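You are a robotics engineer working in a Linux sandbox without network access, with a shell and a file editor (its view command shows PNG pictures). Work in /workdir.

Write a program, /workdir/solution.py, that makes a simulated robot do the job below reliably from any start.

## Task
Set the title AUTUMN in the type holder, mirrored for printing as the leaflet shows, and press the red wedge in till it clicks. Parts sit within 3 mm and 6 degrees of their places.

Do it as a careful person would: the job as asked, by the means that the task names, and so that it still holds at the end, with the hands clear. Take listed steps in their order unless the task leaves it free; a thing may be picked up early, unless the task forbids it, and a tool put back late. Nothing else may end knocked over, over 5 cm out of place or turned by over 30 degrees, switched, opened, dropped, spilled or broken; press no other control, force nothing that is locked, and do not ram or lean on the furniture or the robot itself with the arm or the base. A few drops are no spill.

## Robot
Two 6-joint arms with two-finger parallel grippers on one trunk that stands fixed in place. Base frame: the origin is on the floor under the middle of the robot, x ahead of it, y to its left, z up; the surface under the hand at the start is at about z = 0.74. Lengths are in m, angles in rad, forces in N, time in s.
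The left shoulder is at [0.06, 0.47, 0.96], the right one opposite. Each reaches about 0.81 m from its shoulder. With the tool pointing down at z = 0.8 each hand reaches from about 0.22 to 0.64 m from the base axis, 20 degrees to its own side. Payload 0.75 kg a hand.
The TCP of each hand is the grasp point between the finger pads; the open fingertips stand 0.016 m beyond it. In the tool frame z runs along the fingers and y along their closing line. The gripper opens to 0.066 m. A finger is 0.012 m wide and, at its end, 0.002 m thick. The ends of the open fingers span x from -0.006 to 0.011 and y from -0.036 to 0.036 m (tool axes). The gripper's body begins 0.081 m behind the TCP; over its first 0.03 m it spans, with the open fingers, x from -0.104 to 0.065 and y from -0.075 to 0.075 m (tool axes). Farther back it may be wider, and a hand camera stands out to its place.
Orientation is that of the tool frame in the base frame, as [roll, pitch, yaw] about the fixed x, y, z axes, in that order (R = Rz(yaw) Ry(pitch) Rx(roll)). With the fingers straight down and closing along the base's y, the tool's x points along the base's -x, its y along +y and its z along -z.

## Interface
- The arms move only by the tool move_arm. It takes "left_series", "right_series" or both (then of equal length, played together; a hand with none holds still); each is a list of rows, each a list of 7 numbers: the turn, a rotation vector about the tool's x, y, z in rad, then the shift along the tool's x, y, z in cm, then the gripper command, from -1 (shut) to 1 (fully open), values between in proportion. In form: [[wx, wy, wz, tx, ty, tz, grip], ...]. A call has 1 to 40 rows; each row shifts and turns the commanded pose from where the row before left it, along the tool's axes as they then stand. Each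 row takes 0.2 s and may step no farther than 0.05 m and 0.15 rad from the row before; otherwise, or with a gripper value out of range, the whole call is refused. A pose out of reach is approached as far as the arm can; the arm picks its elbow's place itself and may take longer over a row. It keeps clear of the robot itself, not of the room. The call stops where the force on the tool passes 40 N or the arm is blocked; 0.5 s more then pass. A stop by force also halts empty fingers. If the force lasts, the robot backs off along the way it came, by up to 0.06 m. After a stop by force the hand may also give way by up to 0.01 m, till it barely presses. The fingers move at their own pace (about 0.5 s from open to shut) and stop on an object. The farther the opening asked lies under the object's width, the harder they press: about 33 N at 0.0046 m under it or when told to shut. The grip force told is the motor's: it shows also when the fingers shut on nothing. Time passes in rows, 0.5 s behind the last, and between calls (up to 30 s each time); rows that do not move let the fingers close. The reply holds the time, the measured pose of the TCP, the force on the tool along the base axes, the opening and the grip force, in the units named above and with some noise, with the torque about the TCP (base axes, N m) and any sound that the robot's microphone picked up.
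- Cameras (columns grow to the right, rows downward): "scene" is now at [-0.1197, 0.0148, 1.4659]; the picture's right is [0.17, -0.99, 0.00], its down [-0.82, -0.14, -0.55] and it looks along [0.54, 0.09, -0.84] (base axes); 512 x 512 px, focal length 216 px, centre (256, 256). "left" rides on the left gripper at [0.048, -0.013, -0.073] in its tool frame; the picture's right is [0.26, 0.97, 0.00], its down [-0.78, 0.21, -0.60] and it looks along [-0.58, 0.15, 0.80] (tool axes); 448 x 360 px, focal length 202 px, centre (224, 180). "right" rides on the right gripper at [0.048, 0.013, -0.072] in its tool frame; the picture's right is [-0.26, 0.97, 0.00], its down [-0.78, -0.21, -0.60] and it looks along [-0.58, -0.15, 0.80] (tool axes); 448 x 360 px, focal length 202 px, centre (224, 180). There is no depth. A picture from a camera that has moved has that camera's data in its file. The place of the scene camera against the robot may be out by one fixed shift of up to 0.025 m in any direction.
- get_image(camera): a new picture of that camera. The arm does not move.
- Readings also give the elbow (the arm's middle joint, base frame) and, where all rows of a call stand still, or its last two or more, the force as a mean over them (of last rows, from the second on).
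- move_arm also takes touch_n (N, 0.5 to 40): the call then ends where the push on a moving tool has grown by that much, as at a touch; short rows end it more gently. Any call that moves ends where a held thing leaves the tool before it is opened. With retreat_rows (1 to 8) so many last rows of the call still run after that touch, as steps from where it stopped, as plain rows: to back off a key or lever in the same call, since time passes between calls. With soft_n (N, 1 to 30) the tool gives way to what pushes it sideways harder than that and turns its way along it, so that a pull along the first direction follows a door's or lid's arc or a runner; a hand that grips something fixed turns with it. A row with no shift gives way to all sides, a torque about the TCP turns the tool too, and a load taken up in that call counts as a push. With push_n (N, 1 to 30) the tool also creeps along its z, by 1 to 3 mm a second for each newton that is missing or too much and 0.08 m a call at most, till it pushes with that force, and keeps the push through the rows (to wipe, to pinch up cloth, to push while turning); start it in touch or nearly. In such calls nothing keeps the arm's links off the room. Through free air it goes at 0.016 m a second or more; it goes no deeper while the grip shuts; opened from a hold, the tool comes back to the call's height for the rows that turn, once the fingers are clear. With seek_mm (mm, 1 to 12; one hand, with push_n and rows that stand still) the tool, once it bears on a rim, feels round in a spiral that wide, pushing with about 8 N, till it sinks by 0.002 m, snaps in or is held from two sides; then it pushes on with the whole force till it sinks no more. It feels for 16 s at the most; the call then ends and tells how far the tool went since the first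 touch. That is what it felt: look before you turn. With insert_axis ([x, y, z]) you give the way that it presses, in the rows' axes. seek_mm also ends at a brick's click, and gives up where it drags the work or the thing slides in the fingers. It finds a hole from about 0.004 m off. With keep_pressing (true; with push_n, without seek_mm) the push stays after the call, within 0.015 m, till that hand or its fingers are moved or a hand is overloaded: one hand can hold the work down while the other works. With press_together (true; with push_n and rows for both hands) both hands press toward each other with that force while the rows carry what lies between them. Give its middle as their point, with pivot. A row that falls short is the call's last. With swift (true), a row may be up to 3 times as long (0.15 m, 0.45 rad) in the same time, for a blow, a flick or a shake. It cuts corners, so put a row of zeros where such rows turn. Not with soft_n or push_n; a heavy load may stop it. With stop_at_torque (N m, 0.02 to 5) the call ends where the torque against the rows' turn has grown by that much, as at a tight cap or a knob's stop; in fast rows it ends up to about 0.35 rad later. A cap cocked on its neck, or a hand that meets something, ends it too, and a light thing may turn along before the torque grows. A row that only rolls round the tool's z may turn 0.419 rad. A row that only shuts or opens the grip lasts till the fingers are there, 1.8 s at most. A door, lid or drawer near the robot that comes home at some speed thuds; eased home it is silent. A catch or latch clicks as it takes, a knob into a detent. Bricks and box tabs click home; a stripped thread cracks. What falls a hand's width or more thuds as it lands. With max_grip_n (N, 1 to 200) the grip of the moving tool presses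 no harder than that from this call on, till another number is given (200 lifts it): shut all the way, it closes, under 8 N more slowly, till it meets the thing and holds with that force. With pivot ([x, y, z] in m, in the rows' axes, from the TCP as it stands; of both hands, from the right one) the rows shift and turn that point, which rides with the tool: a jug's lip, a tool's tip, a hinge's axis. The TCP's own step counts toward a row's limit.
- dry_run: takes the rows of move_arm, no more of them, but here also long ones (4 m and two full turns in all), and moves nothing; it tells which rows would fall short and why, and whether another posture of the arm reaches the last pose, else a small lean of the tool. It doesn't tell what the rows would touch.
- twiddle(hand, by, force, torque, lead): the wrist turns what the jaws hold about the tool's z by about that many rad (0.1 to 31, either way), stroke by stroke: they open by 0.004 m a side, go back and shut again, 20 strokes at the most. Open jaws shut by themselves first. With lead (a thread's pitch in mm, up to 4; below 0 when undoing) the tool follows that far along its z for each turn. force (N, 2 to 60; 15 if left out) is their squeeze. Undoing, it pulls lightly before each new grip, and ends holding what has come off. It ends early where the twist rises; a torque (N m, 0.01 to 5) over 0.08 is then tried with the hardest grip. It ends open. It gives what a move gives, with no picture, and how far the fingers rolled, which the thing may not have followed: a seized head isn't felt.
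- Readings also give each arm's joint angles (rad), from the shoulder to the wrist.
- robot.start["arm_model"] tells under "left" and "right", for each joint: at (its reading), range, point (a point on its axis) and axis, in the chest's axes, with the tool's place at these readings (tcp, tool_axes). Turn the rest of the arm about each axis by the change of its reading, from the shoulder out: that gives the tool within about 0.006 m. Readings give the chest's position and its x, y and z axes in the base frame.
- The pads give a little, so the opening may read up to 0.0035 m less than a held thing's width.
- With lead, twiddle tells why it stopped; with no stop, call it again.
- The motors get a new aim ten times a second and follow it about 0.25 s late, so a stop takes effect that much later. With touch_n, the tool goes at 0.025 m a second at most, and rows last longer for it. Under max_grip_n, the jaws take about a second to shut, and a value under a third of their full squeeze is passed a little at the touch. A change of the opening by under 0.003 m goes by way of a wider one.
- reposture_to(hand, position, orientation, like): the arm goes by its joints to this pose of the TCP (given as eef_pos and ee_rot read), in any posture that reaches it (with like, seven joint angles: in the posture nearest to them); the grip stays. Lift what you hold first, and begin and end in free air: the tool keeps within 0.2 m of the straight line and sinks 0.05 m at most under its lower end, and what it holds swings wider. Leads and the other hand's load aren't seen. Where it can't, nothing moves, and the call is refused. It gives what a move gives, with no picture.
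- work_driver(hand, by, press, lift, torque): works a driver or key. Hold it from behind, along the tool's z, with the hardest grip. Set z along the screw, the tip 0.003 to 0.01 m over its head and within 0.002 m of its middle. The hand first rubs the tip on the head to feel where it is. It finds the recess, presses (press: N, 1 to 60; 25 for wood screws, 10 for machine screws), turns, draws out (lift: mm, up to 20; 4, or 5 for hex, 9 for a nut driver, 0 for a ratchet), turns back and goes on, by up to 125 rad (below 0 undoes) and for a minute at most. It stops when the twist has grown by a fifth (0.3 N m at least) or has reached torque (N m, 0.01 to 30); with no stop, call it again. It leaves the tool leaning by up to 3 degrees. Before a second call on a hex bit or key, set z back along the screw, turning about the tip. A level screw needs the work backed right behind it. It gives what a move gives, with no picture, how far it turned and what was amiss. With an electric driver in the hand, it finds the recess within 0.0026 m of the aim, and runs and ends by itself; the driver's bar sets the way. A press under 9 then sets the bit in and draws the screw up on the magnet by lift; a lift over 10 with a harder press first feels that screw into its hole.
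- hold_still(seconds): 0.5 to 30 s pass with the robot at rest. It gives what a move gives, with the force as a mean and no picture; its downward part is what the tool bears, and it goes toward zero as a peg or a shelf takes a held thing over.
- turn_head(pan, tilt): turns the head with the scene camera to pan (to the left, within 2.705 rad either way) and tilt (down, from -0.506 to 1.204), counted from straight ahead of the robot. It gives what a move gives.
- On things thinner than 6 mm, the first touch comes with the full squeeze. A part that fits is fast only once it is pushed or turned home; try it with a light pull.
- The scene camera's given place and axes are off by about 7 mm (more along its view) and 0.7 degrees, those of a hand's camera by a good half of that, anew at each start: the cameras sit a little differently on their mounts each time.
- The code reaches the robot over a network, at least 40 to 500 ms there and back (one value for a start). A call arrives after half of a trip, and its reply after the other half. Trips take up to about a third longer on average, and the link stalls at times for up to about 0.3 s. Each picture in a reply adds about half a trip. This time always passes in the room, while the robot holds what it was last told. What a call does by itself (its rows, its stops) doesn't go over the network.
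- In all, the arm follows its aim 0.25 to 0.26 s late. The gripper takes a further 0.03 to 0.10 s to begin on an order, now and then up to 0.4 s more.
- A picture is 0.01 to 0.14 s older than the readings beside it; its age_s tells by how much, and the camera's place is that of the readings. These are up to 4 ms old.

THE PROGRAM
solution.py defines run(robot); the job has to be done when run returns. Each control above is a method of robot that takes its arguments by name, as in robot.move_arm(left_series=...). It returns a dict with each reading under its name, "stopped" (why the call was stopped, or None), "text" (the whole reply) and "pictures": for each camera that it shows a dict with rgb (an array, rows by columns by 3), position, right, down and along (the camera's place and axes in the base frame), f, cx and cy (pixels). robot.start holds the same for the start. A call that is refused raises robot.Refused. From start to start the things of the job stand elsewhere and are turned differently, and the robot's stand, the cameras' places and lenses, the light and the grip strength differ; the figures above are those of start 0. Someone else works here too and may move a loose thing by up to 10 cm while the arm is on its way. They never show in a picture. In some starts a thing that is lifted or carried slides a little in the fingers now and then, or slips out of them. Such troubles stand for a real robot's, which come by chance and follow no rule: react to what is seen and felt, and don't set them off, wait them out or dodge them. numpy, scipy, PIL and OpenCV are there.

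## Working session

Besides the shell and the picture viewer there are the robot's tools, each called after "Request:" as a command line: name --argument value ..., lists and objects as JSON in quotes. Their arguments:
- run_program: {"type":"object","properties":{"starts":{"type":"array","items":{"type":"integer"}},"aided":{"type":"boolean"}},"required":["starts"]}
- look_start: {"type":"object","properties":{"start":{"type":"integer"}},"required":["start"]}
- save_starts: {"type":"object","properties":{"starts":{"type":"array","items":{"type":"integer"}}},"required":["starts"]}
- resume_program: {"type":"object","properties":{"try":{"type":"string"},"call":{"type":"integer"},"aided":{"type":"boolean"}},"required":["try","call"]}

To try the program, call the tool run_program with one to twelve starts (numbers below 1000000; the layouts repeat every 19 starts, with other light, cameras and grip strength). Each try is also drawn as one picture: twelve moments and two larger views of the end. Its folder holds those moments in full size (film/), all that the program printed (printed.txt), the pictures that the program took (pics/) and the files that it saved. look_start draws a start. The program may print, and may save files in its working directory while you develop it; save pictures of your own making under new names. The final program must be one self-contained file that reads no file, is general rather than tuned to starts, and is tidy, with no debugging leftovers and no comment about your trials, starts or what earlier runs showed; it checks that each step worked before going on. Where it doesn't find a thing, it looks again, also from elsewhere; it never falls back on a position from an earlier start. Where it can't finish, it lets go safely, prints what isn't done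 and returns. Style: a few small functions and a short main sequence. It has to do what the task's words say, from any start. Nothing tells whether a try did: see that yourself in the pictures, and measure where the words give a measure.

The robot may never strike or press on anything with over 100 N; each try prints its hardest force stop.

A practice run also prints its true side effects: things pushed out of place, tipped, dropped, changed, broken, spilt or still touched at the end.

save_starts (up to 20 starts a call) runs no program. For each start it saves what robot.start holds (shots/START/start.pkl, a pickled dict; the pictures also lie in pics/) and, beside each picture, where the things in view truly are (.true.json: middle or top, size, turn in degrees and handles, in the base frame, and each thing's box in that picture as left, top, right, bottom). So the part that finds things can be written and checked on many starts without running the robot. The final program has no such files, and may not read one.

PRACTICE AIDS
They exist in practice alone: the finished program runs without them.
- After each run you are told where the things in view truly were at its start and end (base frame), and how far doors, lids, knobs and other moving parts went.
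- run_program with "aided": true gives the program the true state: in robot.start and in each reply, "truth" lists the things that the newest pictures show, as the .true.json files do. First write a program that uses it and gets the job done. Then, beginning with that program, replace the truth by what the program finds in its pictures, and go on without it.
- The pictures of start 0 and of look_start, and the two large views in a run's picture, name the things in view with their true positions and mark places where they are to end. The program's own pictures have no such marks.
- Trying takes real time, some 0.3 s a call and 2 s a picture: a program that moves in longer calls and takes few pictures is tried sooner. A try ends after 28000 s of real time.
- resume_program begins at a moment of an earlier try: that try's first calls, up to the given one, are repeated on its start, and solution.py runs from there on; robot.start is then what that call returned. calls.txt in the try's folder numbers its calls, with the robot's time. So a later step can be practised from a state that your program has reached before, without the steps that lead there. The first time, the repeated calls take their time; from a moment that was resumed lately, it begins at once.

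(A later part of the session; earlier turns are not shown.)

```bash
cd /workdir; cat src/p6*.py src/p7*.py
```

```text
# ---------------------------------------------------------------- the things on the table

FINGER_HULL = [*FINGER_BACK, *FINGER_FRONT, (-3, 0, 16), (7, 0, 16), (-31, 8, -65), (16, 18, -26), (6, 70, -34), (-31, 70, -65)]
GOOD_MATCH, CLEAR = 0.6, 1400


def clarity(view, T):
    """Pixels per metre on a level face at this pose, up to what is enough for reading it."""
    return min(view.focal * np.sqrt(abs(T[:3, 2] @ T[:3, 3]) / max(T[2, 3], 0.03) ** 3), CLEAR)


class World:
    def __init__(self, robot):
        self.belief, self.table = Belief(), Table()
        self.arms = [Arm(robot, side, self.belief) for side in SIGN]
        self.robot, self.active, self.holder, self.parts = robot, None, None, []

    def things(self):
        return self.parts + [self.holder] * (self.holder is not None)

    def held(self, arm):
        return [thing for thing in self.things() if thing.parent is arm]

    def loose(self, kind=None):
        return [part for part in self.parts if not part.parent and kind in (None, part.kind)]

    def row(self):
        """The parts that are set in the holder, from the brass stop on."""
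        return sorted((part for part in self.parts if part.parent is self.holder is not None), key=lambda part: -part.local()[0, 3])

    def heights(self, but=None):
        return self.table.heights([thing for thing in self.things() if thing is not but and not isinstance(thing.parent, Arm)])

    def glance(self, arm):
        """Takes a picture with this arm's camera and measures the fingers and the holder in it."""
        view = View(self.robot.get_image(camera=arm.side)["pictures"][arm.side])
        self.measure_fingers(view, arm)
        if not (self.holder and self.follow(view, arm, self.holder)):
            self.find_holder(view, arm)
        return view

    def study(self, view, arm):
        """Brings the parts and the table's map up to date with a picture."""
        for part in self.parts:
            self.follow(view, arm, part)
        self.find_parts(view, arm)
        self.table.add(view, arm.camera(), [thing for thing in self.things() if not isinstance(thing.parent, Arm)])

    def look(self, arm):
        self.study(self.glance(arm), arm)

    def observation(self, arm, thing):
        """How a thing's pose in the arm's camera follows from the errors, and from which."""
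        return lambda: inv(arm.camera()) @ thing.pose(), np.unique(np.r_[arm.cols, arm.mount_cols, thing.cols])

    def blockers(self, arm, but=None):
        return [(thing.shape, inv(arm.camera()) @ thing.pose()) for thing in self.things() if thing is not but]

    def absorb(self, arm, thing, fit):
        far = norm(fit.pose[:3, 3])
        return self.belief.absorb(*self.observation(arm, thing), fit, spread(0.1 + 2 * far, 0.15 if thing is self.holder else 0.7))

    def measure_fingers(self, view, arm):
        """Finds how the camera sits against the empty fingers, and masks them."""
        observation = lambda: inv(arm.mount()), arm.mount_cols
        guess, _, doubt = self.belief.expect(*observation)
        unsure = np.sqrt(np.trace(doubt[:3, :3]))
        if unsure > 0.3 * MM and not self.held(arm):
            shifts = grid((0, -4, 4), (0, -4, 4), (0, -8, 8))[:27 if unsure > 3 * MM else 1] * MM
            shape, doubt = fingers_shape(arm.opening), doubt + np.diag(spread(0.3, 0.1) ** 2)
            fit = max((fit_edges(view, shape, pose(shift) @ guess, doubt, [], (14, 10, 6, 3, 2, 2)) for shift in shifts), key=lambda fit: fit.matched)
            if fit.matched > GOOD_MATCH:
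                self.belief.absorb(*observation, fit, spread(0.25, 0.1))
        for s in (-1, 1):
            view.cover(apply(inv(arm.mount()), finger_points(FINGER_HULL, arm.opening, s) * MM), 3)

    def follow(self, view, arm, thing):
        """Measures a known thing near where it is expected."""
        thing.seen = False
        if view.sample(np.ones_like(view.free), view.project(apply(inv(arm.camera()) @ thing.pose(), thing.shape.corners))).any():
            guess, _, doubt = self.belief.expect(*self.observation(arm, thing))
            if np.trace(doubt[:3, :3]) < (10 * MM) ** 2:
                fit = best_fit(view, thing.shape, guess, doubt, self.blockers(arm, thing), thing.parent is not arm)
                thing.seen = fit.matched > GOOD_MATCH and fit.count > 20 and self.absorb(arm, thing, fit)
        return thing.seen

    def on_level(self, view, arm, pixel, height):
        """The point at that height over the table that a pixel shows; None if that is no place for work."""
        camera = arm.camera()
        ray = camera[:3, :3] @ np.r_[(pixel - view.centre) / view.focal, 1]
        point = camera[:3, 3] + ray * (TABLE + height - camera[2, 3]) / ray[2]
        within = 0.15 < point[0] < 0.7 and abs(point[1]) < 0.5 and at(self.table.leaflet, point) == 0
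        return point if within and ray[2] < -0.5 * norm(ray) else None

    def find_holder(self, view, arm):
        """Looks for a red and a brass stop at the holder's length from each other."""
        ends = [[self.on_level(view, arm, middle, 0.021) for middle, _ in blobs(mask * view.free)]
                for mask in (view.redness > 0.35, (view.redness < -0.07) & (view.warmth > 0.4))]
        for red, brass in itertools.product(*ends):
            if red is None or brass is None or abs(norm(brass - red) / ((STOP + END) * MM) - 1) > 0.2:
                continue
            eye = arm.camera()[:3, 3]
            middle = eye + ((red + brass) / 2 - eye) * (STOP + END) * MM / norm(brass - red)
            guess = pose(middle - (0, 0, 0.021)) @ yaw(np.arctan2(*(brass - red)[1::-1]))
            inside = [(part.shape, inv(arm.camera()) @ guess @ part.local()) for part in self.row()]
            fit = best_fit(view, SHAPES["holder"], inv(arm.camera()) @ guess, np.diag(spread(5, 4) ** 2), inside)
            if fit.matched > GOOD_MATCH and fit.count > 60:
                known, self.holder = self.holder, self.holder or Thing(self.belief, "holder", guess)
                self.holder.seen = known and self.absorb(arm, known, fit) or self.place(arm, self.holder, fit)
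                for part in self.loose():
                    if np.all(np.abs(gap(self.holder.pose(), part.pose())[:3]) < (0.11, 0.033, 0.005)):
                        self.parts.remove(part)
                return

    def place(self, arm, thing, fit):
        """Takes a thing as lying on the table where a fit shows it."""
        T = arm.camera() @ fit.pose
        thing.put(pose((T[0, 3], T[1, 3], TABLE)) @ yaw(np.arctan2(T[1, 0], T[0, 0])), LYING)
        return self.absorb(arm, thing, fit)

    def unexplained(self, view, arm, things):
        """The free pixels that none of these things covers."""
        free, view.free = view.free, view.free.copy()
        for thing in things:
            view.cover(apply(inv(arm.camera()) @ thing.pose(), thing.shape.corners), 2)
        usable, view.free = view.free, free
        return usable

    def find_parts(self, view, arm):
        """Reads the wooden and red patches that no known thing accounts for, and forgets parts that are gone."""
        for kinds, high in ((list(GLYPHS), 0.015), (["wedge"], 0.012)):
            known = [thing for thing in self.things() if thing.parent or thing is self.holder
                     or thing.seen and thing.clarity > 0.75 * clarity(view, inv(arm.camera()) @ thing.pose())]
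            usable = self.unexplained(view, arm, known)
            for middle, area in blobs((evidence(view, kinds[0]) > 0) * usable):
                point = self.on_level(view, arm, middle, high)
                if point is not None:
                    depth = apply(inv(arm.camera()), point)
                    if 200 < area * depth[2] ** 3 / norm(depth) / (MM * view.focal) ** 2 < 2400:
                        self.read_part(view, arm, kinds, np.r_[point[:2], TABLE], usable)
        for part in self.loose():
            if not part.seen and self.is_gone(view, arm, part):
                self.parts.remove(part)

    def read_part(self, view, arm, kinds, point, usable):
        """Finds which part lies at a point, and how. A reading from a clearer view isn't overruled."""
        to_camera = inv(arm.camera())
        clear = clarity(view, to_camera @ pose(point))
        old = next((part for part in self.loose() if part.kind in kinds and norm(part.pose()[:3, 3] - point) < 0.028), None)
        if old and clear < 0.8 * old.clarity:
            kinds = [old.kind]
        guesses = [(kind, to_camera @ pose(point) @ yaw(angle * DEG)) for kind in kinds for angle in range(0, 360, 12)]
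        blockers = [(thing.shape, to_camera @ thing.pose()) for thing in self.things() if thing.seen and thing is not old]
        rough = [(kind, fit_edges(view, SHAPES[kind], T, np.diag(spread(3, (2, 2, 5)) ** 2), blockers, (3, 2, 2)).pose)
                 for _, kind, T in match_sketches(view, guesses, usable)[:4]]
        _, kind, T = match_sketches(view, rough, usable)[0]
        if kind == "wedge" and old and abs(gap(to_camera @ old.pose(), T)[5]) > np.pi / 2:
            T = T @ yaw(np.pi)
        fit = fit_edges(view, SHAPES[kind], T, np.diag(spread(3, 2) ** 2), blockers, (2, 2, 2))
        if fit.matched < 0.65 or view.sample(view.free, view.project(apply(fit.pose, SHAPES[kind].corners))).mean() < 0.8:
            return
        part = old or Thing(self.belief, kind, arm.camera() @ fit.pose)
        same = old and old.kind == kind and abs(gap(to_camera @ old.pose(), fit.pose)[5]) < 0.3
        part.kind, part.clarity = kind, max(clear, part.clarity if same else 0)
        part.seen = same and (part.seen or self.absorb(arm, part, fit)) or self.place(arm, part, fit)
        if part.seen and not old:
            self.parts.append(part)

    def is_gone(self, view, arm, part):
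        """Whether the place of a part is in plain view and shows nothing of its colour."""
        points = apply(inv(arm.camera()) @ part.pose(), (part.shape.corners * 3 + part.shape.corners.mean(0)) / 4)
        pixels = view.project(points)
        in_view = (view.sample(view.free, pixels) > 0) & ~hidden(points, self.blockers(arm, part))
        return in_view.all() and points[:, 2].max() < 0.3 and (view.sample(evidence(view, part.kind), pixels) > 0).mean() < 0.2


# ---------------------------------------------------------------- free space

MAP_CORNER, MAP_SIZE = np.array([0.0, -0.7]), (1400, 800)    # cells of 1 mm; rows run along y
CLUTTER_HEIGHT, LEAFLET_SLOPE = 0.075, np.tan(26 * DEG)


def cells(points):
    """Column and row on the table's map."""
    return np.clip(np.round((points[..., :2] - MAP_CORNER) / MM).astype(np.int32), 0, np.array(MAP_SIZE[::-1]) - 1)


def at(table_map, points):
    column, row = cells(np.asarray(points)).T
    return table_map[row, column]


def onto_table(view, camera, image):
    """An image laid onto the table's map; zero where the camera doesn't see the table."""
    to_camera = inv(camera) @ np.array([[MM, 0, MAP_CORNER[0]], [0, MM, MAP_CORNER[1]], [0, 0, TABLE], [0, 0, 1]])
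    lens = np.array([[view.focal, 0, view.centre[0]], [0, view.focal, view.centre[1]], [0, 0, 1]])
    laid = cv2.warpPerspective(image.astype(np.float32), lens @ to_camera[:3], MAP_SIZE[::-1], flags=cv2.WARP_INVERSE_MAP | cv2.INTER_LINEAR)
    depth = to_camera[2, 0] * np.arange(MAP_SIZE[1]) + to_camera[2, 1] * np.arange(MAP_SIZE[0])[:, None] + to_camera[2, 2]
    return laid * ((depth > 0.03) & (depth < 0.5))


class Table:
    """Maps of the table: where it was seen bare, where there is room for a part, and how high the leaflet stands."""

    def __init__(self):
        self.bare, self.roomy = np.zeros((2, *MAP_SIZE), np.uint8)
        self.leaflet = np.zeros(MAP_SIZE, np.float32)

    def find_leaflet(self, shots, holder):
        """Finds the line behind the holder where the grey table turns to cream paper."""
        lines, ys = grid(holder[0] + np.arange(30, 260, 2) * MM, np.arange(-0.1, 0.11, 0.02)), np.linspace(-0.14, 0.14, 29)
        merit = np.zeros(len(lines))
        for view, camera in shots:
            sides = []
            for offset in (-5 * MM, 5 * MM):
                xs = lines[:, :1] + lines[:, 1:] * ys + offset
                pixels = view.project(apply(inv(camera), np.c_[xs.ravel(), np.tile(ys + holder[1], len(lines)), np.full(xs.size, TABLE)]))
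                sides.append((view.sample(view.warmth, pixels), view.sample(view.bare, pixels) > 0))
            rise = np.clip(sides[1][0] - sides[0][0], -0.06, 0.06) * sides[0][1] * sides[1][1]
            merit += rise.reshape(len(lines), -1).sum(1)
        foot, slant = lines[merit.argmax()]
        x, y = np.meshgrid(MAP_CORNER[0] + np.arange(MAP_SIZE[1]) * MM, MAP_CORNER[1] + np.arange(MAP_SIZE[0]) * MM)
        self.leaflet = np.maximum((x - foot - slant * (y - holder[1]) + 5 * MM) / LEAFLET_SLOPE, 0).astype(np.float32)

    def add(self, view, camera, things):
        """Enters what a picture shows. Known things count as bare table, since they are drawn where they stand."""
        laid = (onto_table(view, camera, view.bare) > 0.5).astype(np.uint8)
        for thing in things:
            draw_thing(laid, thing, 1, 8)
        self.bare |= laid
        self.roomy |= (cv2.distanceTransform(laid, cv2.DIST_L2, 3) > 24) & (self.leaflet == 0)

    def clutter(self):
        """Where something unknown stands."""
        extent = np.zeros_like(self.bare)
        if self.roomy.any():
            cv2.fillConvexPoly(extent, cv2.convexHull(cv2.findNonZero(self.roomy[::4, ::4].copy())) * 4, 1)
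        return cv2.morphologyEx(extent & ~self.bare, cv2.MORPH_OPEN, np.ones((13, 13)))

    def heights(self, things):
        """A map of how high things stand over the table."""
        heights = np.zeros(MAP_SIZE, np.float32)
        for thing in sorted(things, key=Thing.top):
            draw_thing(heights, thing, thing.top() - TABLE, 2)
        return np.maximum(np.maximum(heights, self.leaflet), cv2.dilate(self.clutter(), np.ones((17, 17))) * np.float32(CLUTTER_HEIGHT))


def draw_thing(table_map, thing, value, margin):
    hull = cv2.convexHull(cells(apply(thing.pose(), thing.shape.corners)))
    cv2.fillConvexPoly(table_map, hull, value)
    cv2.polylines(table_map, [hull], True, value, 2 * margin)


FINGER_SECTIONS = [(16, -3.5, 7.5, 3), (8, -6, 9, 6.5), (0, -9, 11, 10), (-12, -13, 13, 15), (-30, -19, 17, 25), (-55, -28, 24, 40)]
FINGER = np.vstack([grid(np.linspace(back, front, 4), (0, thick), [z]) for z, back, front, thick in FINGER_SECTIONS])
HAND_BODY = MM * np.vstack([grid((-30, 0, 30), np.linspace(-75, 75, 9), (-81, -111)),      # the fingers' rail
                            grid((45, 68), (-30, 0, 30), (-70, -111)),                     # the camera
                            grid([-104], (-24, 0, 24), (-92, -115)), grid([-65], (-24, 0, 24), [-81]),
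                            grid((-40, 40), (-45, 45), (-150, -200, -240))])               # the wrist


def hand_points(opening, tips=True):
    """Points on the hand's outside, in the tool's frame."""
    finger = FINGER if tips else FINGER[FINGER[:, 2] < -20]
    return np.vstack([HAND_BODY] + [finger_points(finger, opening, s) * MM for s in (-1, 1)])


def clearance(heights, T, points):
    """How high these points of the tool stay over whatever is under them."""
    points = apply(T, points)
    return (points[:, 2] - TABLE - at(heights, points)).min()
```

```bash
cd /workdir; cat src/p8*.py src/p9*.py; cat dev/debug.py dev/build.sh dev/ed.py
```

```text
# ---------------------------------------------------------------- getting about and looking

def up(height):
    return pose((0, 0, height))


def pointing(position, turn, lean):
    """The tool pointing down, turned about the vertical; a positive lean swings its tip toward the camera's side."""
    return pose(position) @ yaw(turn) @ pitch(np.pi + lean)


PARKING = {side: pointing((0.27, -0.36 * s, TABLE + 0.22), 0, 0) for side, s in SIGN.items()}


def travel(world, arm, target, opening=None):
    """Takes a hand to a pose by the lowest way that is clear, with the other hand parked."""
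    for other in world.arms:
        if other is not arm and not other.parked and target is not PARKING[arm.side]:
            park(world, other)
    world.active, arm.parked = arm, False
    heights, points = world.heights(), hand_points(max(arm.opening, opening or 0))
    for thing in world.held(arm):
        points = np.vstack([points, apply(thing.local(), thing.shape.corners)])
    ways = []
    for rise in (0, 0.015, 0.03, 0.05, 0.08, 0.12, 0.17):
        lift, back = up(min(rise, 0.03)), pose((-0.3 * max(rise - 0.03, 0), 0, rise))
        way = [arm.angles(T) for T in (lift @ arm.pose(), back @ arm.pose(), back @ target, lift @ target, target)]
        room = min(clearance(heights, arm.pose(q), points) for q in np.linspace(*way[1:3], int(norm(way[2] - way[1]) / 0.03) + 2))
        if rise == 0 or min(arm.reserve(back @ arm.pose()), arm.reserve(back @ target)) > -0.02:
            ways.append((min(room, 0.012) - rise / 100, way))
        if room > 0.012:
            break
    if opening and not world.held(arm):
        arm.grip = min(opening / 0.033 - 1, 1.0)
    arm.follow(max(ways, key=lambda entry: entry[0])[1])


def park(world, arm):
    travel(world, arm, PARKING[arm.side])
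    arm.parked = True


def look_at(world, point, distance=0.16, vary=0):
    """Takes a picture of a point from the handiest place; vary > 0 gives other places."""
    heights, choices = world.heights(), []
    for arm, turn, lean in itertools.product(world.arms, np.arange(0, 360, 30) * DEG, np.array([0, 15, 30]) * DEG):
        T = pointing((0, 0, 0), turn, lean)
        T[:3, 3] = np.r_[point[:2], TABLE] - apply(T @ arm.mount(), np.array([0, -0.4, 0.92]) * distance)
        if arm.reserve(T) > 0.05 and clearance(heights, T, hand_points(0.066)) > 0.025 and apply(T, (0, 0, -HAND))[0] < point[0]:
            choices.append((norm(arm.angles(T) - arm.q) + 2 * (arm is not world.active), arm, T))
    if choices:
        _, arm, T = sorted(choices, key=lambda choice: choice[0])[4 * vary % len(choices)]
        travel(world, arm, T, 0.066)
        world.look(arm)


def overview(world, vary=0):
    """Takes pictures of the table from well above it, strip by strip with each hand. Gives (view, arm, angles) for each."""
    shots, found = [], False
    for arm in world.arms[::1 if world.active is not world.arms[1] else -1]:
        s = SIGN[arm.side]
        for x, turn, lean, opening in ((0.3, -10, 3, 0.066), (0.37, 10, -8, 0.05), (0.41, -5, -22, 0.066)):
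            place = (x - 0.015 * vary, -s * (0.13 - 0.03 * vary), TABLE + 0.19 + 0.03 * (vary % 2))
            travel(world, arm, pointing(place, s * (turn + 15 * vary) * DEG, lean * DEG), opening)
            shots.append((world.glance(arm), arm, arm.q))
            found = found or world.holder and world.holder.seen
    if not found:
        raise Setback("the holder isn't to be seen")
    return shots


def survey(world, vary=0):
    """Finds the holder, the leaflet behind it, the parts, and whatever else stands on the table."""
    shots = overview(world, vary)
    world.table.bare[:] = world.table.roomy[:] = 0
    if not world.table.leaflet.any():
        world.table.find_leaflet([(view, arm.camera(q)) for view, arm, q in shots], world.holder.pose()[:3, 3])
    now = [arm.q for arm in world.arms]
    for view, arm, q in shots:
        arm.stand(q)
        world.study(view, arm)
    for arm, q in zip(world.arms, now):
        arm.stand(q)


def search(world, kind):
    """Looks closely at whatever is unread or was read from afar, then at the whole table, till such a part is found."""
    for vary in range(3):
        patches = [MAP_CORNER + middle * MM for middle, area in blobs(world.table.clutter()) if area < 2500]
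        for place in patches + [part.pose()[:2, 3] for part in sorted(world.loose(), key=lambda part: part.clarity) if part.clarity < 1000]:
            if not world.loose(kind):
                look_at(world, place, 0.17, vary)
        if not world.loose(kind):
            survey(world, vary + 1)
        if world.loose(kind):
            return
    raise Setback(f"no {kind} is to be seen")


# ---------------------------------------------------------------- grips and plans

ROW = [*TITLE, "wedge"]
SLOTS = np.array([STOP - sum(WIDTH[kind] + 0.25 for kind in ROW[:n + 1]) + WIDTH[ROW[n]] / 2 for n in range(len(TITLE))] + [7.5 - STOP]) * MM
HOVER, TIP_HEIGHT = 0.032, 0.0115
LEANS = (0, 10, -10, 20, -20, 25, -25, 30, -30, 35, -35, 40, -40)

# tool: the tool's pose in the part's frame. width: what the fingers close on.
Grip = namedtuple("Grip", "arm tool opening width")


def grips(world, kind, turns=(0, 180)):
    """The ways to hold a part by its upper half."""
    for arm, turn, lean, play in itertools.product(world.arms, turns, LEANS, (16, 9)):
        tool, width = pointing((0, 0, 0), turn * DEG, lean * DEG), WIDTH[kind] if turn % 180 else DEPTH
        tool[:3, 3] = -apply(tool, (0.002, 0, 0.011))
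        tool[2, 3] += TIP_HEIGHT - apply(tool, [(-0.003, 0, 0.016), (0.007, 0, 0.016)])[:, 2].min()
        yield Grip(arm, tool, (width + play) * MM, width * MM)


def ease(heights, grip, T, tips=True):
    """Up to 1 where a grip has reach and room to spare with the part at this pose; below 0 where it has none."""
    tool = T @ grip.tool
    reach = min(grip.arm.reserve(tool), grip.arm.reserve(up(HOVER) @ tool)) / 0.15
    return reach if reach < 0 else min(reach, clearance(heights, tool, hand_points(grip.opening, tips)) / 0.01, 1)


def merit(world, grip, *eases):
    """Ranks grips by their tightest spot; upright and wide-open ones, and the hand at work, are a little better."""
    return min(eases) * (1 - 0.5 * (1 + grip.tool[2, 2]) + 10 * (grip.opening - grip.width) + 0.05 * (grip.arm is world.active))


def slot_pose(world, x, z=FLOOR * MM):
    return world.holder.pose() @ pose((x, 0, z))


def setting_ease(world, heights, grip, index):
    """The ease of a grip at a slot; less where the fingers lean over the row."""
    across = abs(grip.tool[1, 1]) > 0.9
    return across * ease(heights, grip, slot_pose(world, SLOTS[index]), False) * (1 + 0.6 * min(grip.tool[0, 2], 0))


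def setting_grips(world, index):
    """The grips with which a part can go into its slot, each with its ease there."""
    heights = world.heights()
    eases = [(setting_ease(world, heights, grip, index), grip) for grip in grips(world, ROW[index])]
    if max(value for value, _ in eases) <= 0:
        raise Setback(f"no hand reaches the place of the {ROW[index]}")
    return [(value, grip) for value, grip in eases if value > 0]


def free_spots(world, heights):
    """Places to put a part down, those first that both hands reach."""
    spots = grid(np.arange(0.26, 0.52, 0.015), np.arange(-0.25, 0.25, 0.015), [TABLE])
    room = at(cv2.distanceTransform((heights == 0).astype(np.uint8), cv2.DIST_L2, 3), spots)
    cost = norm(spots[:, :2] - (0.35, 0), axis=1) - 3 * MM * np.minimum(room, 48)
    return [spots[n] for n in np.argsort(cost) if at(world.table.roomy, spots[n]) and room[n] > 28]


def plan_relay(world, part, taking, setting):
    """Which of the taking grips gets a part to a free spot, and to which pose, so that a setting grip can take it there."""
    heights, plans = world.heights(but=part), []
    taking, setting = (sorted(ways, key=lambda way: -merit(world, way[1], way[0]))[:6] for ways in (taking, setting))
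    for spot, turn in itertools.product(free_spots(world, heights)[:24:3], np.arange(0, 360, 30) * DEG):
        T = pose(spot) @ yaw(turn)
        after = max([merit(world, grip, value, ease(heights, grip, T)) for value, grip in setting] + [0.01])
        plans += [(merit(world, grip, value, ease(heights, grip, T)) * after - abs(gap(part.pose(), T)[5]) / 1000, grip, T) for value, grip in taking]
    return max(plans, key=lambda plan: plan[0], default=(0, None, None))


def plan(world, index, setting):
    """Chooses the part for a slot and a grip: one that can set it, or else one that can bring it to a better spot."""
    plans = []
    for part in world.loose(ROW[index]):
        heights = world.heights(but=part)
        for flip in (np.eye(4), yaw(np.pi))[:1 + (part.kind == "wedge")]:
            plans += [(merit(world, grip, value, ease(heights, grip, part.pose() @ flip)), part, flip, grip) for value, grip in setting]
    if max(plan[0] for plan in plans) < 0.5 * max(merit(world, grip, value) for value, grip in setting):
        for part in world.loose(ROW[index]):
            heights = world.heights(but=part)
            taking = [(ease(heights, grip, part.pose()), grip) for grip in grips(world, part.kind, (0, 90, 180, 270))]
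            value, grip, _ = plan_relay(world, part, taking, setting)
            plans.append((value / 2, part, np.eye(4), grip))
    value, part, flip, grip = max(plans, key=lambda plan: plan[0])
    if value <= 0:
        raise Setback(f"no hand can take the {ROW[index]}")
    part.base = part.base @ flip
    return part, grip


# ---------------------------------------------------------------- handling

IN_HAND = spread((1.5, 0.3, 1.5), (1, 5, 1))
FINE, ROUGH = spread((1.5, 0.4, 1.2), (1, 1.5, 0.6)), spread(1.2, 1.5)


def pick(world, part, grip):
    """Looks at a part from just over it and again between the fingers, then takes it."""
    arm, kind = grip.arm, part.kind
    travel(world, arm, up(HOVER) @ part.pose() @ grip.tool, grip.opening)
    for height in (HOVER, 0):
        expected = part.pose()
        world.look(arm)
        if not part.seen and part in world.parts:
            world.parts.remove(part)
        if not part.seen or part.kind != kind or np.any(np.abs(gap(expected, part.pose())) > spread(10, 15)):
            raise Setback(f"the {kind} isn't where it was")
        if height:
            arm.settle(up(0.02) @ part.pose(), inv(grip.tool), spread(2.5, 3))
        arm.settle(part.pose(), inv(grip.tool), ROUGH * (1.5 if height else 1))
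    arm.set_opening(0)
    if abs(arm.opening + 0.0015 - grip.width) > 0.004:
        arm.set_opening(grip.opening)
        raise Setback(f"the fingers didn't close on the {kind}")
    hold(arm, part)
    part.grip = grip


def hold(arm, part):
    """Takes a part as squared up between the pads."""
    T = inv(arm.pose()) @ part.pose()
    axis = T[:3, np.abs(T[1, :3]).argmax()]
    middle = apply(T, (0, 0, 0.015))
    T = pose(middle * (1, 0, 1), np.cross(axis * np.sign(axis[1]), (0, 1, 0))) @ pose(-middle) @ T
    part.put(T, IN_HAND, arm)


def carry(world, part, T):
    """Carries the held part to a pose and measures how it sits in the fingers."""
    travel(world, part.parent, T @ inv(part.local()))
    world.belief.blur(part.own, IN_HAND * (1, 0.2, 1, 0.2, 1, 0.2))
    world.look(part.parent)


def release(part, opening):
    """Opens the fingers and lifts them off the part."""
    arm = part.parent
    part.put(part.pose(), spread(1, 1))
    arm.set_opening(opening)
    arm.follow([arm.angles(up(HOVER) @ arm.pose())], pace=0.015)


def put_down(world, part, spot):
    arm = part.parent
    carry(world, part, up(HOVER + 0.004) @ spot)
    if ease(world.heights(), part.grip, spot) < 0:
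        raise Setback("the spot is no longer free")
    arm.settle(up(0.007) @ spot, part.local(), spread(3, 1.5))
    arm.settle(spot, part.local(), spread((3, 3, 1), (1.5, 1.5, 3)), 3)
    release(part, part.grip.opening)
    part.put(pose(np.r_[part.pose()[:2, 3], TABLE]) @ yaw(np.arctan2(*part.pose()[1::-1, 0])), LYING / 3)


def enter(world, part, x):
    """Lowers the held part between the rails."""
    arm = part.parent
    carry(world, part, slot_pose(world, x, 0.046))
    for attempt in range(4):
        if not (part.seen and world.holder.seen):
            raise Setback("the part and the holder don't both show where they should")
        if not attempt:
            arm.settle(slot_pose(world, x, 0.041), part.local(), spread(2, 2))
        arm.settle(slot_pose(world, x, (RAIL_TOP + 4) * MM), part.local(), FINE * 1.5)
        world.look(arm)
        arm.settle(slot_pose(world, x, (RAIL_TOP + 2) * MM), part.local(), FINE)
        arm.settle(slot_pose(world, x, (RAIL_TOP - 4) * MM), part.local(), FINE * 1.5, 3)
        world.belief.blur(world.holder.own, spread((0.5, 0.5, 0), (0, 0, 0.3)))
        world.belief.blur(part.own, spread((0.3, 0, 0.5), (0, 1, 0)))
        world.look(arm)
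        if gap(world.holder.pose(), part.pose())[2] < (RAIL_TOP - 2) * MM:
            return
    raise Setback(f"the {part.kind} doesn't go between the rails")


def set_block(world, part, index):
    arm = part.parent
    enter(world, part, SLOTS[index] - 0.004)
    arm.settle(slot_pose(world, SLOTS[index], (FLOOR + 1) * MM), part.local(), spread((0.7, 1.2, 1.5), 1.5), 4)
    release(part, 0.04)
    part.put(pose((SLOTS[index], 0, FLOOR * MM)), spread((2, 0.7, 0.5), 1.5), world.holder)
    world.belief.blur(world.holder.own, spread((1.5, 1.5, 0), (0, 0, 0.7)))
    world.look(arm)


def set_wedge(world, part, index):
    arm = part.parent
    enter(world, part, SLOTS[index])
    for z in (16, 14, 11, 8):
        arm.settle(slot_pose(world, SLOTS[index], z * MM), part.local(), spread((1, 1.2, 0.7), 1.5), 2)
        world.belief.blur(part.own, spread((0.3, 0, 1), (0, 1, 0)))
        world.look(arm)
    release(part, 0.04)
    part.put(pose((SLOTS[index], 0, FLOOR * MM)), spread((2, 0.7, 2), 1.5), world.holder)
    world.look(arm)


def advance(world):
    """Does the next thing toward filling the first empty slot: find a part, take it, move it to a better spot, or set it."""
    index = len(world.row())
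    setting = setting_grips(world, index)
    part = next((part for part in world.parts if isinstance(part.parent, Arm)), None)
    if not part:
        if not world.loose(ROW[index]):
            return search(world, ROW[index])
        return pick(world, *plan(world, index, setting))
    if setting_ease(world, world.heights(), part.grip, index) > 0.4 * max(value for value, _ in setting):
        return (set_wedge if part.kind == "wedge" else set_block)(world, part, index)
    value, _, spot = plan_relay(world, part, [(1, part.grip)], setting)
    if value <= 0:
        raise Setback(f"there is no free spot for the {part.kind}")
    put_down(world, part, spot)


def recover(world):
    """Forgets a part that has left the fingers, and lifts the hand."""
    arm = world.active
    for part in world.held(arm):
        if arm.opening < part.grip.width - 0.006:
            world.parts.remove(part)
    arm.follow([arm.angles(up(HOVER) @ arm.pose())], pace=0.015)


def run(robot):
    world = World(robot)
    for attempt in range(8):
        try:
            if attempt:
                recover(world)
            survey(world, attempt % 3)
            for _ in range(40):
                if len(world.row()) < len(ROW):
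                    advance(world)
            break
        except Setback as trouble:
            print(trouble)
    park(world, world.active)


# ======================================================== development only
import pickle, time, os, traceback
np.set_printoptions(suppress=True, linewidth=200, precision=3)
import builtins
TRACE=open('trace.txt','w')
def print(*a,**k):
    builtins.print(*a,file=TRACE,flush=True)
    t=' '.join(map(str,a))
    if not t.startswith((' ','>','left joints','right joints')): builtins.print(t[-400:])
def draw(w,arm,view,rgb,s=2):
    o=cv2.resize(np.ascontiguousarray((255*(rgb/255.)**0.7).astype(np.uint8)),None,fx=s,fy=s,interpolation=cv2.INTER_CUBIC)
    c,_=cv2.findContours(cv2.resize(view.free,None,fx=s,fy=s,interpolation=0),cv2.RETR_LIST,cv2.CHAIN_APPROX_SIMPLE); cv2.drawContours(o,c,-1,(0,0,255),1)
    for t in w.things():
        T=inv(arm.camera())@t.pose()
        e,ol=visible_edges(view,t.shape,T,w.blockers(arm,t),t.parent is not arm)
        for p in view.project(apply(T,e[:,:2].mean(1))): cv2.circle(o,tuple(int(x) for x in ((p+.5)*s-.5)*16),16,(0,255,0) if t.seen else (255,0,255),-1,cv2.LINE_AA,4)
        if len(e):
            p=view.project(T[:3,3])*s; f=DBG['fits'].get(id(t))
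            cv2.putText(o,t.kind+(' %.2f'%f.matched if f else ''),(int(np.clip(p[0],0,800))+20,int(np.clip(p[1],40,700))-20),0,0.6,(255,255,0),2)
    return o
DBG=dict(n=0,calls=0,fits={},truth=None,log=[])
def mmdeg(g): return '['+' '.join('%.1f'%x for x in g/spread(1,1))+']'
def snapshot(w):
    return pickle.dumps(dict(x=w.belief.x,P=w.belief.P.astype(np.float64),active=w.active and w.active.side,
        arms=[{k:v for k,v in vars(a).items() if k not in('belief','robot','reply')} for a in w.arms],
        things=[dict({k:v for k,v in vars(t).items() if k not in('belief','parent','grip')},grip=getattr(t,'grip',None) and (t.grip.arm.side,*t.grip[1:]),parent=t.parent and (t.parent.side if isinstance(t.parent,Arm) else 'holder')) for t in w.things()]))
_vinit=View.__init__
def vinit(v,pic): _vinit(v,pic); v.pic=pic; v.fits={}; v.before=snapshot(DBG['world']); v.call=DBG['calls']; v.truth=DBG['truth']; DBG['view']=v
View.__init__=vinit
_winit=World.__init__
def winit(w,r): _winit(w,r); DBG['world']=w
World.__init__=winit
_bf=best_fit
def best_fit(*a,**k): DBG['last']=_bf(*a,**k); return DBG['last']
_fo=World.follow
def fo(w,view,arm,t):
    DBG['last']=None; DBG['view']=view; r=_fo(w,view,arm,t)
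    if DBG['last'] is not None: view.fits[id(t)]=DBG['last']
    return r
World.follow=fo
_ab=World.absorb
def ab(w,arm,t,fit): DBG['view'].fits[id(t)]=fit; return _ab(w,arm,t,fit)
World.absorb=ab
_glance=World.glance
def glance(w,arm):
    b=arm.pose(); t0=time.time(); v=_glance(w,arm); v.tool=b; return v
World.glance=glance
_study=World.study
def study(w,view,arm):
    n=DBG['n']; DBG['n']+=1; t0=time.time(); pic=view.pic; DBG['view']=view
    DBG['log'].append(dict(n=n,call=view.call,side=arm.side,before=view.before,truth=view.truth,png=cv2.imencode('.png',pic['rgb'])[1],f=pic['f'],cx=pic['cx'],cy=pic['cy']))
    _study(w,view,arm); F=DBG['fits']=view.fits
    print('  look',n,'call',view.call,arm.side[0],'%.1fs'%(time.time()-t0),' '.join('%s%s%.2f/%d'%(t.kind,'+' if t.seen else '-',F[id(t)].matched,F[id(t)].count) for t in w.things() if id(t) in F and F[id(t)].count),'jump',mmdeg(gap(view.tool,arm.pose())),
        *['| held in holder '+mmdeg(gap(w.holder.pose(),t.pose()))+' in hand '+mmdeg(w.belief.x[t.own]) for t in w.held(arm) if w.holder and norm(t.pose()[:2,3]-w.holder.pose()[:2,3])<0.09])
    cv2.imwrite('v%03d.jpg'%n,draw(w,arm,view,pic['rgb'])[...,::-1],[cv2.IMWRITE_JPEG_QUALITY,88])
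World.study=study
class Spy:
    def __init__(s,r): s.r=r; s.start=r.start; s.Refused=r.Refused
    def __getattr__(s,name):
        def f(**kw):
            out=getattr(s.r,name)(**kw); DBG['calls']+=1
            if out.get('truth'): DBG['truth']=out['truth']
            odd=[l for l in out.get('text','').split('\n') if not l.startswith(('left_','right_','left j','right j','time_s','chest','head pan')) and name!='get_image']
            if out.get('stopped') or odd: print('!! call',DBG['calls'],str(odd)[:200])
            return out
        return f
_settle=Arm.settle
def settle(a,target,point=np.eye(4),*k,**kw):
    c=DBG['calls']; e0=gap(target,a.pose()@point); r=_settle(a,target,point,*k,**kw)
    if VERBOSE: print('    settle',DBG['calls']-c,'' if r else 'FAIL','from',mmdeg(e0),'to',mmdeg(gap(target,a.pose()@point)),'F',a.reply[a.side+'_wrist_force'])
    return r
Arm.settle=settle
_follow=Arm.follow
def follow(a,path,*k,**kw):
    q0,a0=a.q,a.aim; _follow(a,path,*k,**kw)
    DBG['moves'].append((DBG['calls'],a.side,q0,path,a.q,a0,a.aim,a.sag.copy()))
    if VERBOSE>1: print('      follow ask',((path[-1]-q0)*1e3).round(1),'miss',((a.q-path[-1])*1e3).round(1),'play',((a.aim-a.q-a.sag)*1e3).round().astype(int))
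Arm.follow=follow
DBG['moves']=[]
VERBOSE=2
def traced(name):
    f=globals().get(name)
    if f is None: return
    def g(*a,**k):
        print('>',name,'call',DBG['calls'],*[x.kind if isinstance(x,Thing) else ('%s lean %d open %d'%(x.arm.side,round(np.degrees(np.arcsin(x.tool[2,0]))),x.opening*1e3)) if type(x).__name__=='Grip' else x if isinstance(x,str) else x[:3,3] if getattr(x,'shape',None)==(4,4) else '' for x in a])
        try: return f(*a,**k)
        except Setback as e:
            print('  SETBACK in',name,':',e); raise
    globals()[name]=g
for _n in('survey','search','pick','put_down','set_block','set_wedge','recover','shift_holder','push_row','stand_up','look_at','plan','press_wedge','check_row'): traced(_n)
def report(w):
    for t in w.things():
        T=t.pose(); print('  ',t.kind,T[:3,3],'yaw %.1f'%np.degrees(np.arctan2(T[1,0],T[0,0])),'clar %d'%t.clarity,'in holder '+mmdeg(gap(np.eye(4),t.local())) if t.parent and t.parent is w.holder else '')
    for a in w.arms:
        e=w.belief.x[a.cols]; print(' ',a.side,'joints',(e[:6]/DEG).round(1),'base',mmdeg(e[6:12]),'tool',mmdeg(e[12:18]),'mount',mmdeg(w.belief.x[a.mount_cols]))
_run=run
def run(robot):
    t0=time.time()
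    try: _run(Spy(robot))
    except Exception: print('CRASH',traceback.format_exc())
    w=DBG.get('world')
    if w:
        report(w); m=np.dstack([np.clip(w.heights()*3000,0,255),w.table.roomy*60,np.clip(w.heights()*3000,0,255)]).astype(np.uint8)
        cv2.imwrite('map.png',np.ascontiguousarray(m[200:1200,150:750].transpose(1,0,2)[::-1,::-1]))
        pickle.dump(dict(log=DBG['log'],table=dict(leaflet=w.table.leaflet.astype(np.float16),roomy=w.table.roomy,bare=w.table.bare),moves=DBG['moves'],end=snapshot(w)),open('log.pkl','wb'))
    print('done: calls',DBG['calls'],'looks',DBG['n'],'real %.0fs'%(time.time()-t0))
#!/bin/bash
# build.sh [extra main] : development build; build.sh final : the final file
cd /workdir
if [ "$1" = final ]; then cat src/p*.py > solution.py; else cat src/p*.py $1 dev/debug.py > solution.py; fi
python -m py_compile solution.py && wc -l solution.py
def sub(f,a,b):
    f='/workdir/src/'+[x for x in __import__('os').listdir('/workdir/src') if x.startswith(f)][0] if f[0]=='p' else f
    s=open(f).read(); assert s.count(a)>=1,(f,a); open(f,'w').write(s.replace(a,b))
def cut(f,a,b,new):
    f='/workdir/src/'+[x for x in __import__('os').listdir('/workdir/src') if x.startswith(f)][0] if f[0]=='p' else f
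    s=open(f).read(); i=s.index(a); j=s.index(b,i) if b else len(s); open(f,'w').write(s[:i]+new+s[j:])
```

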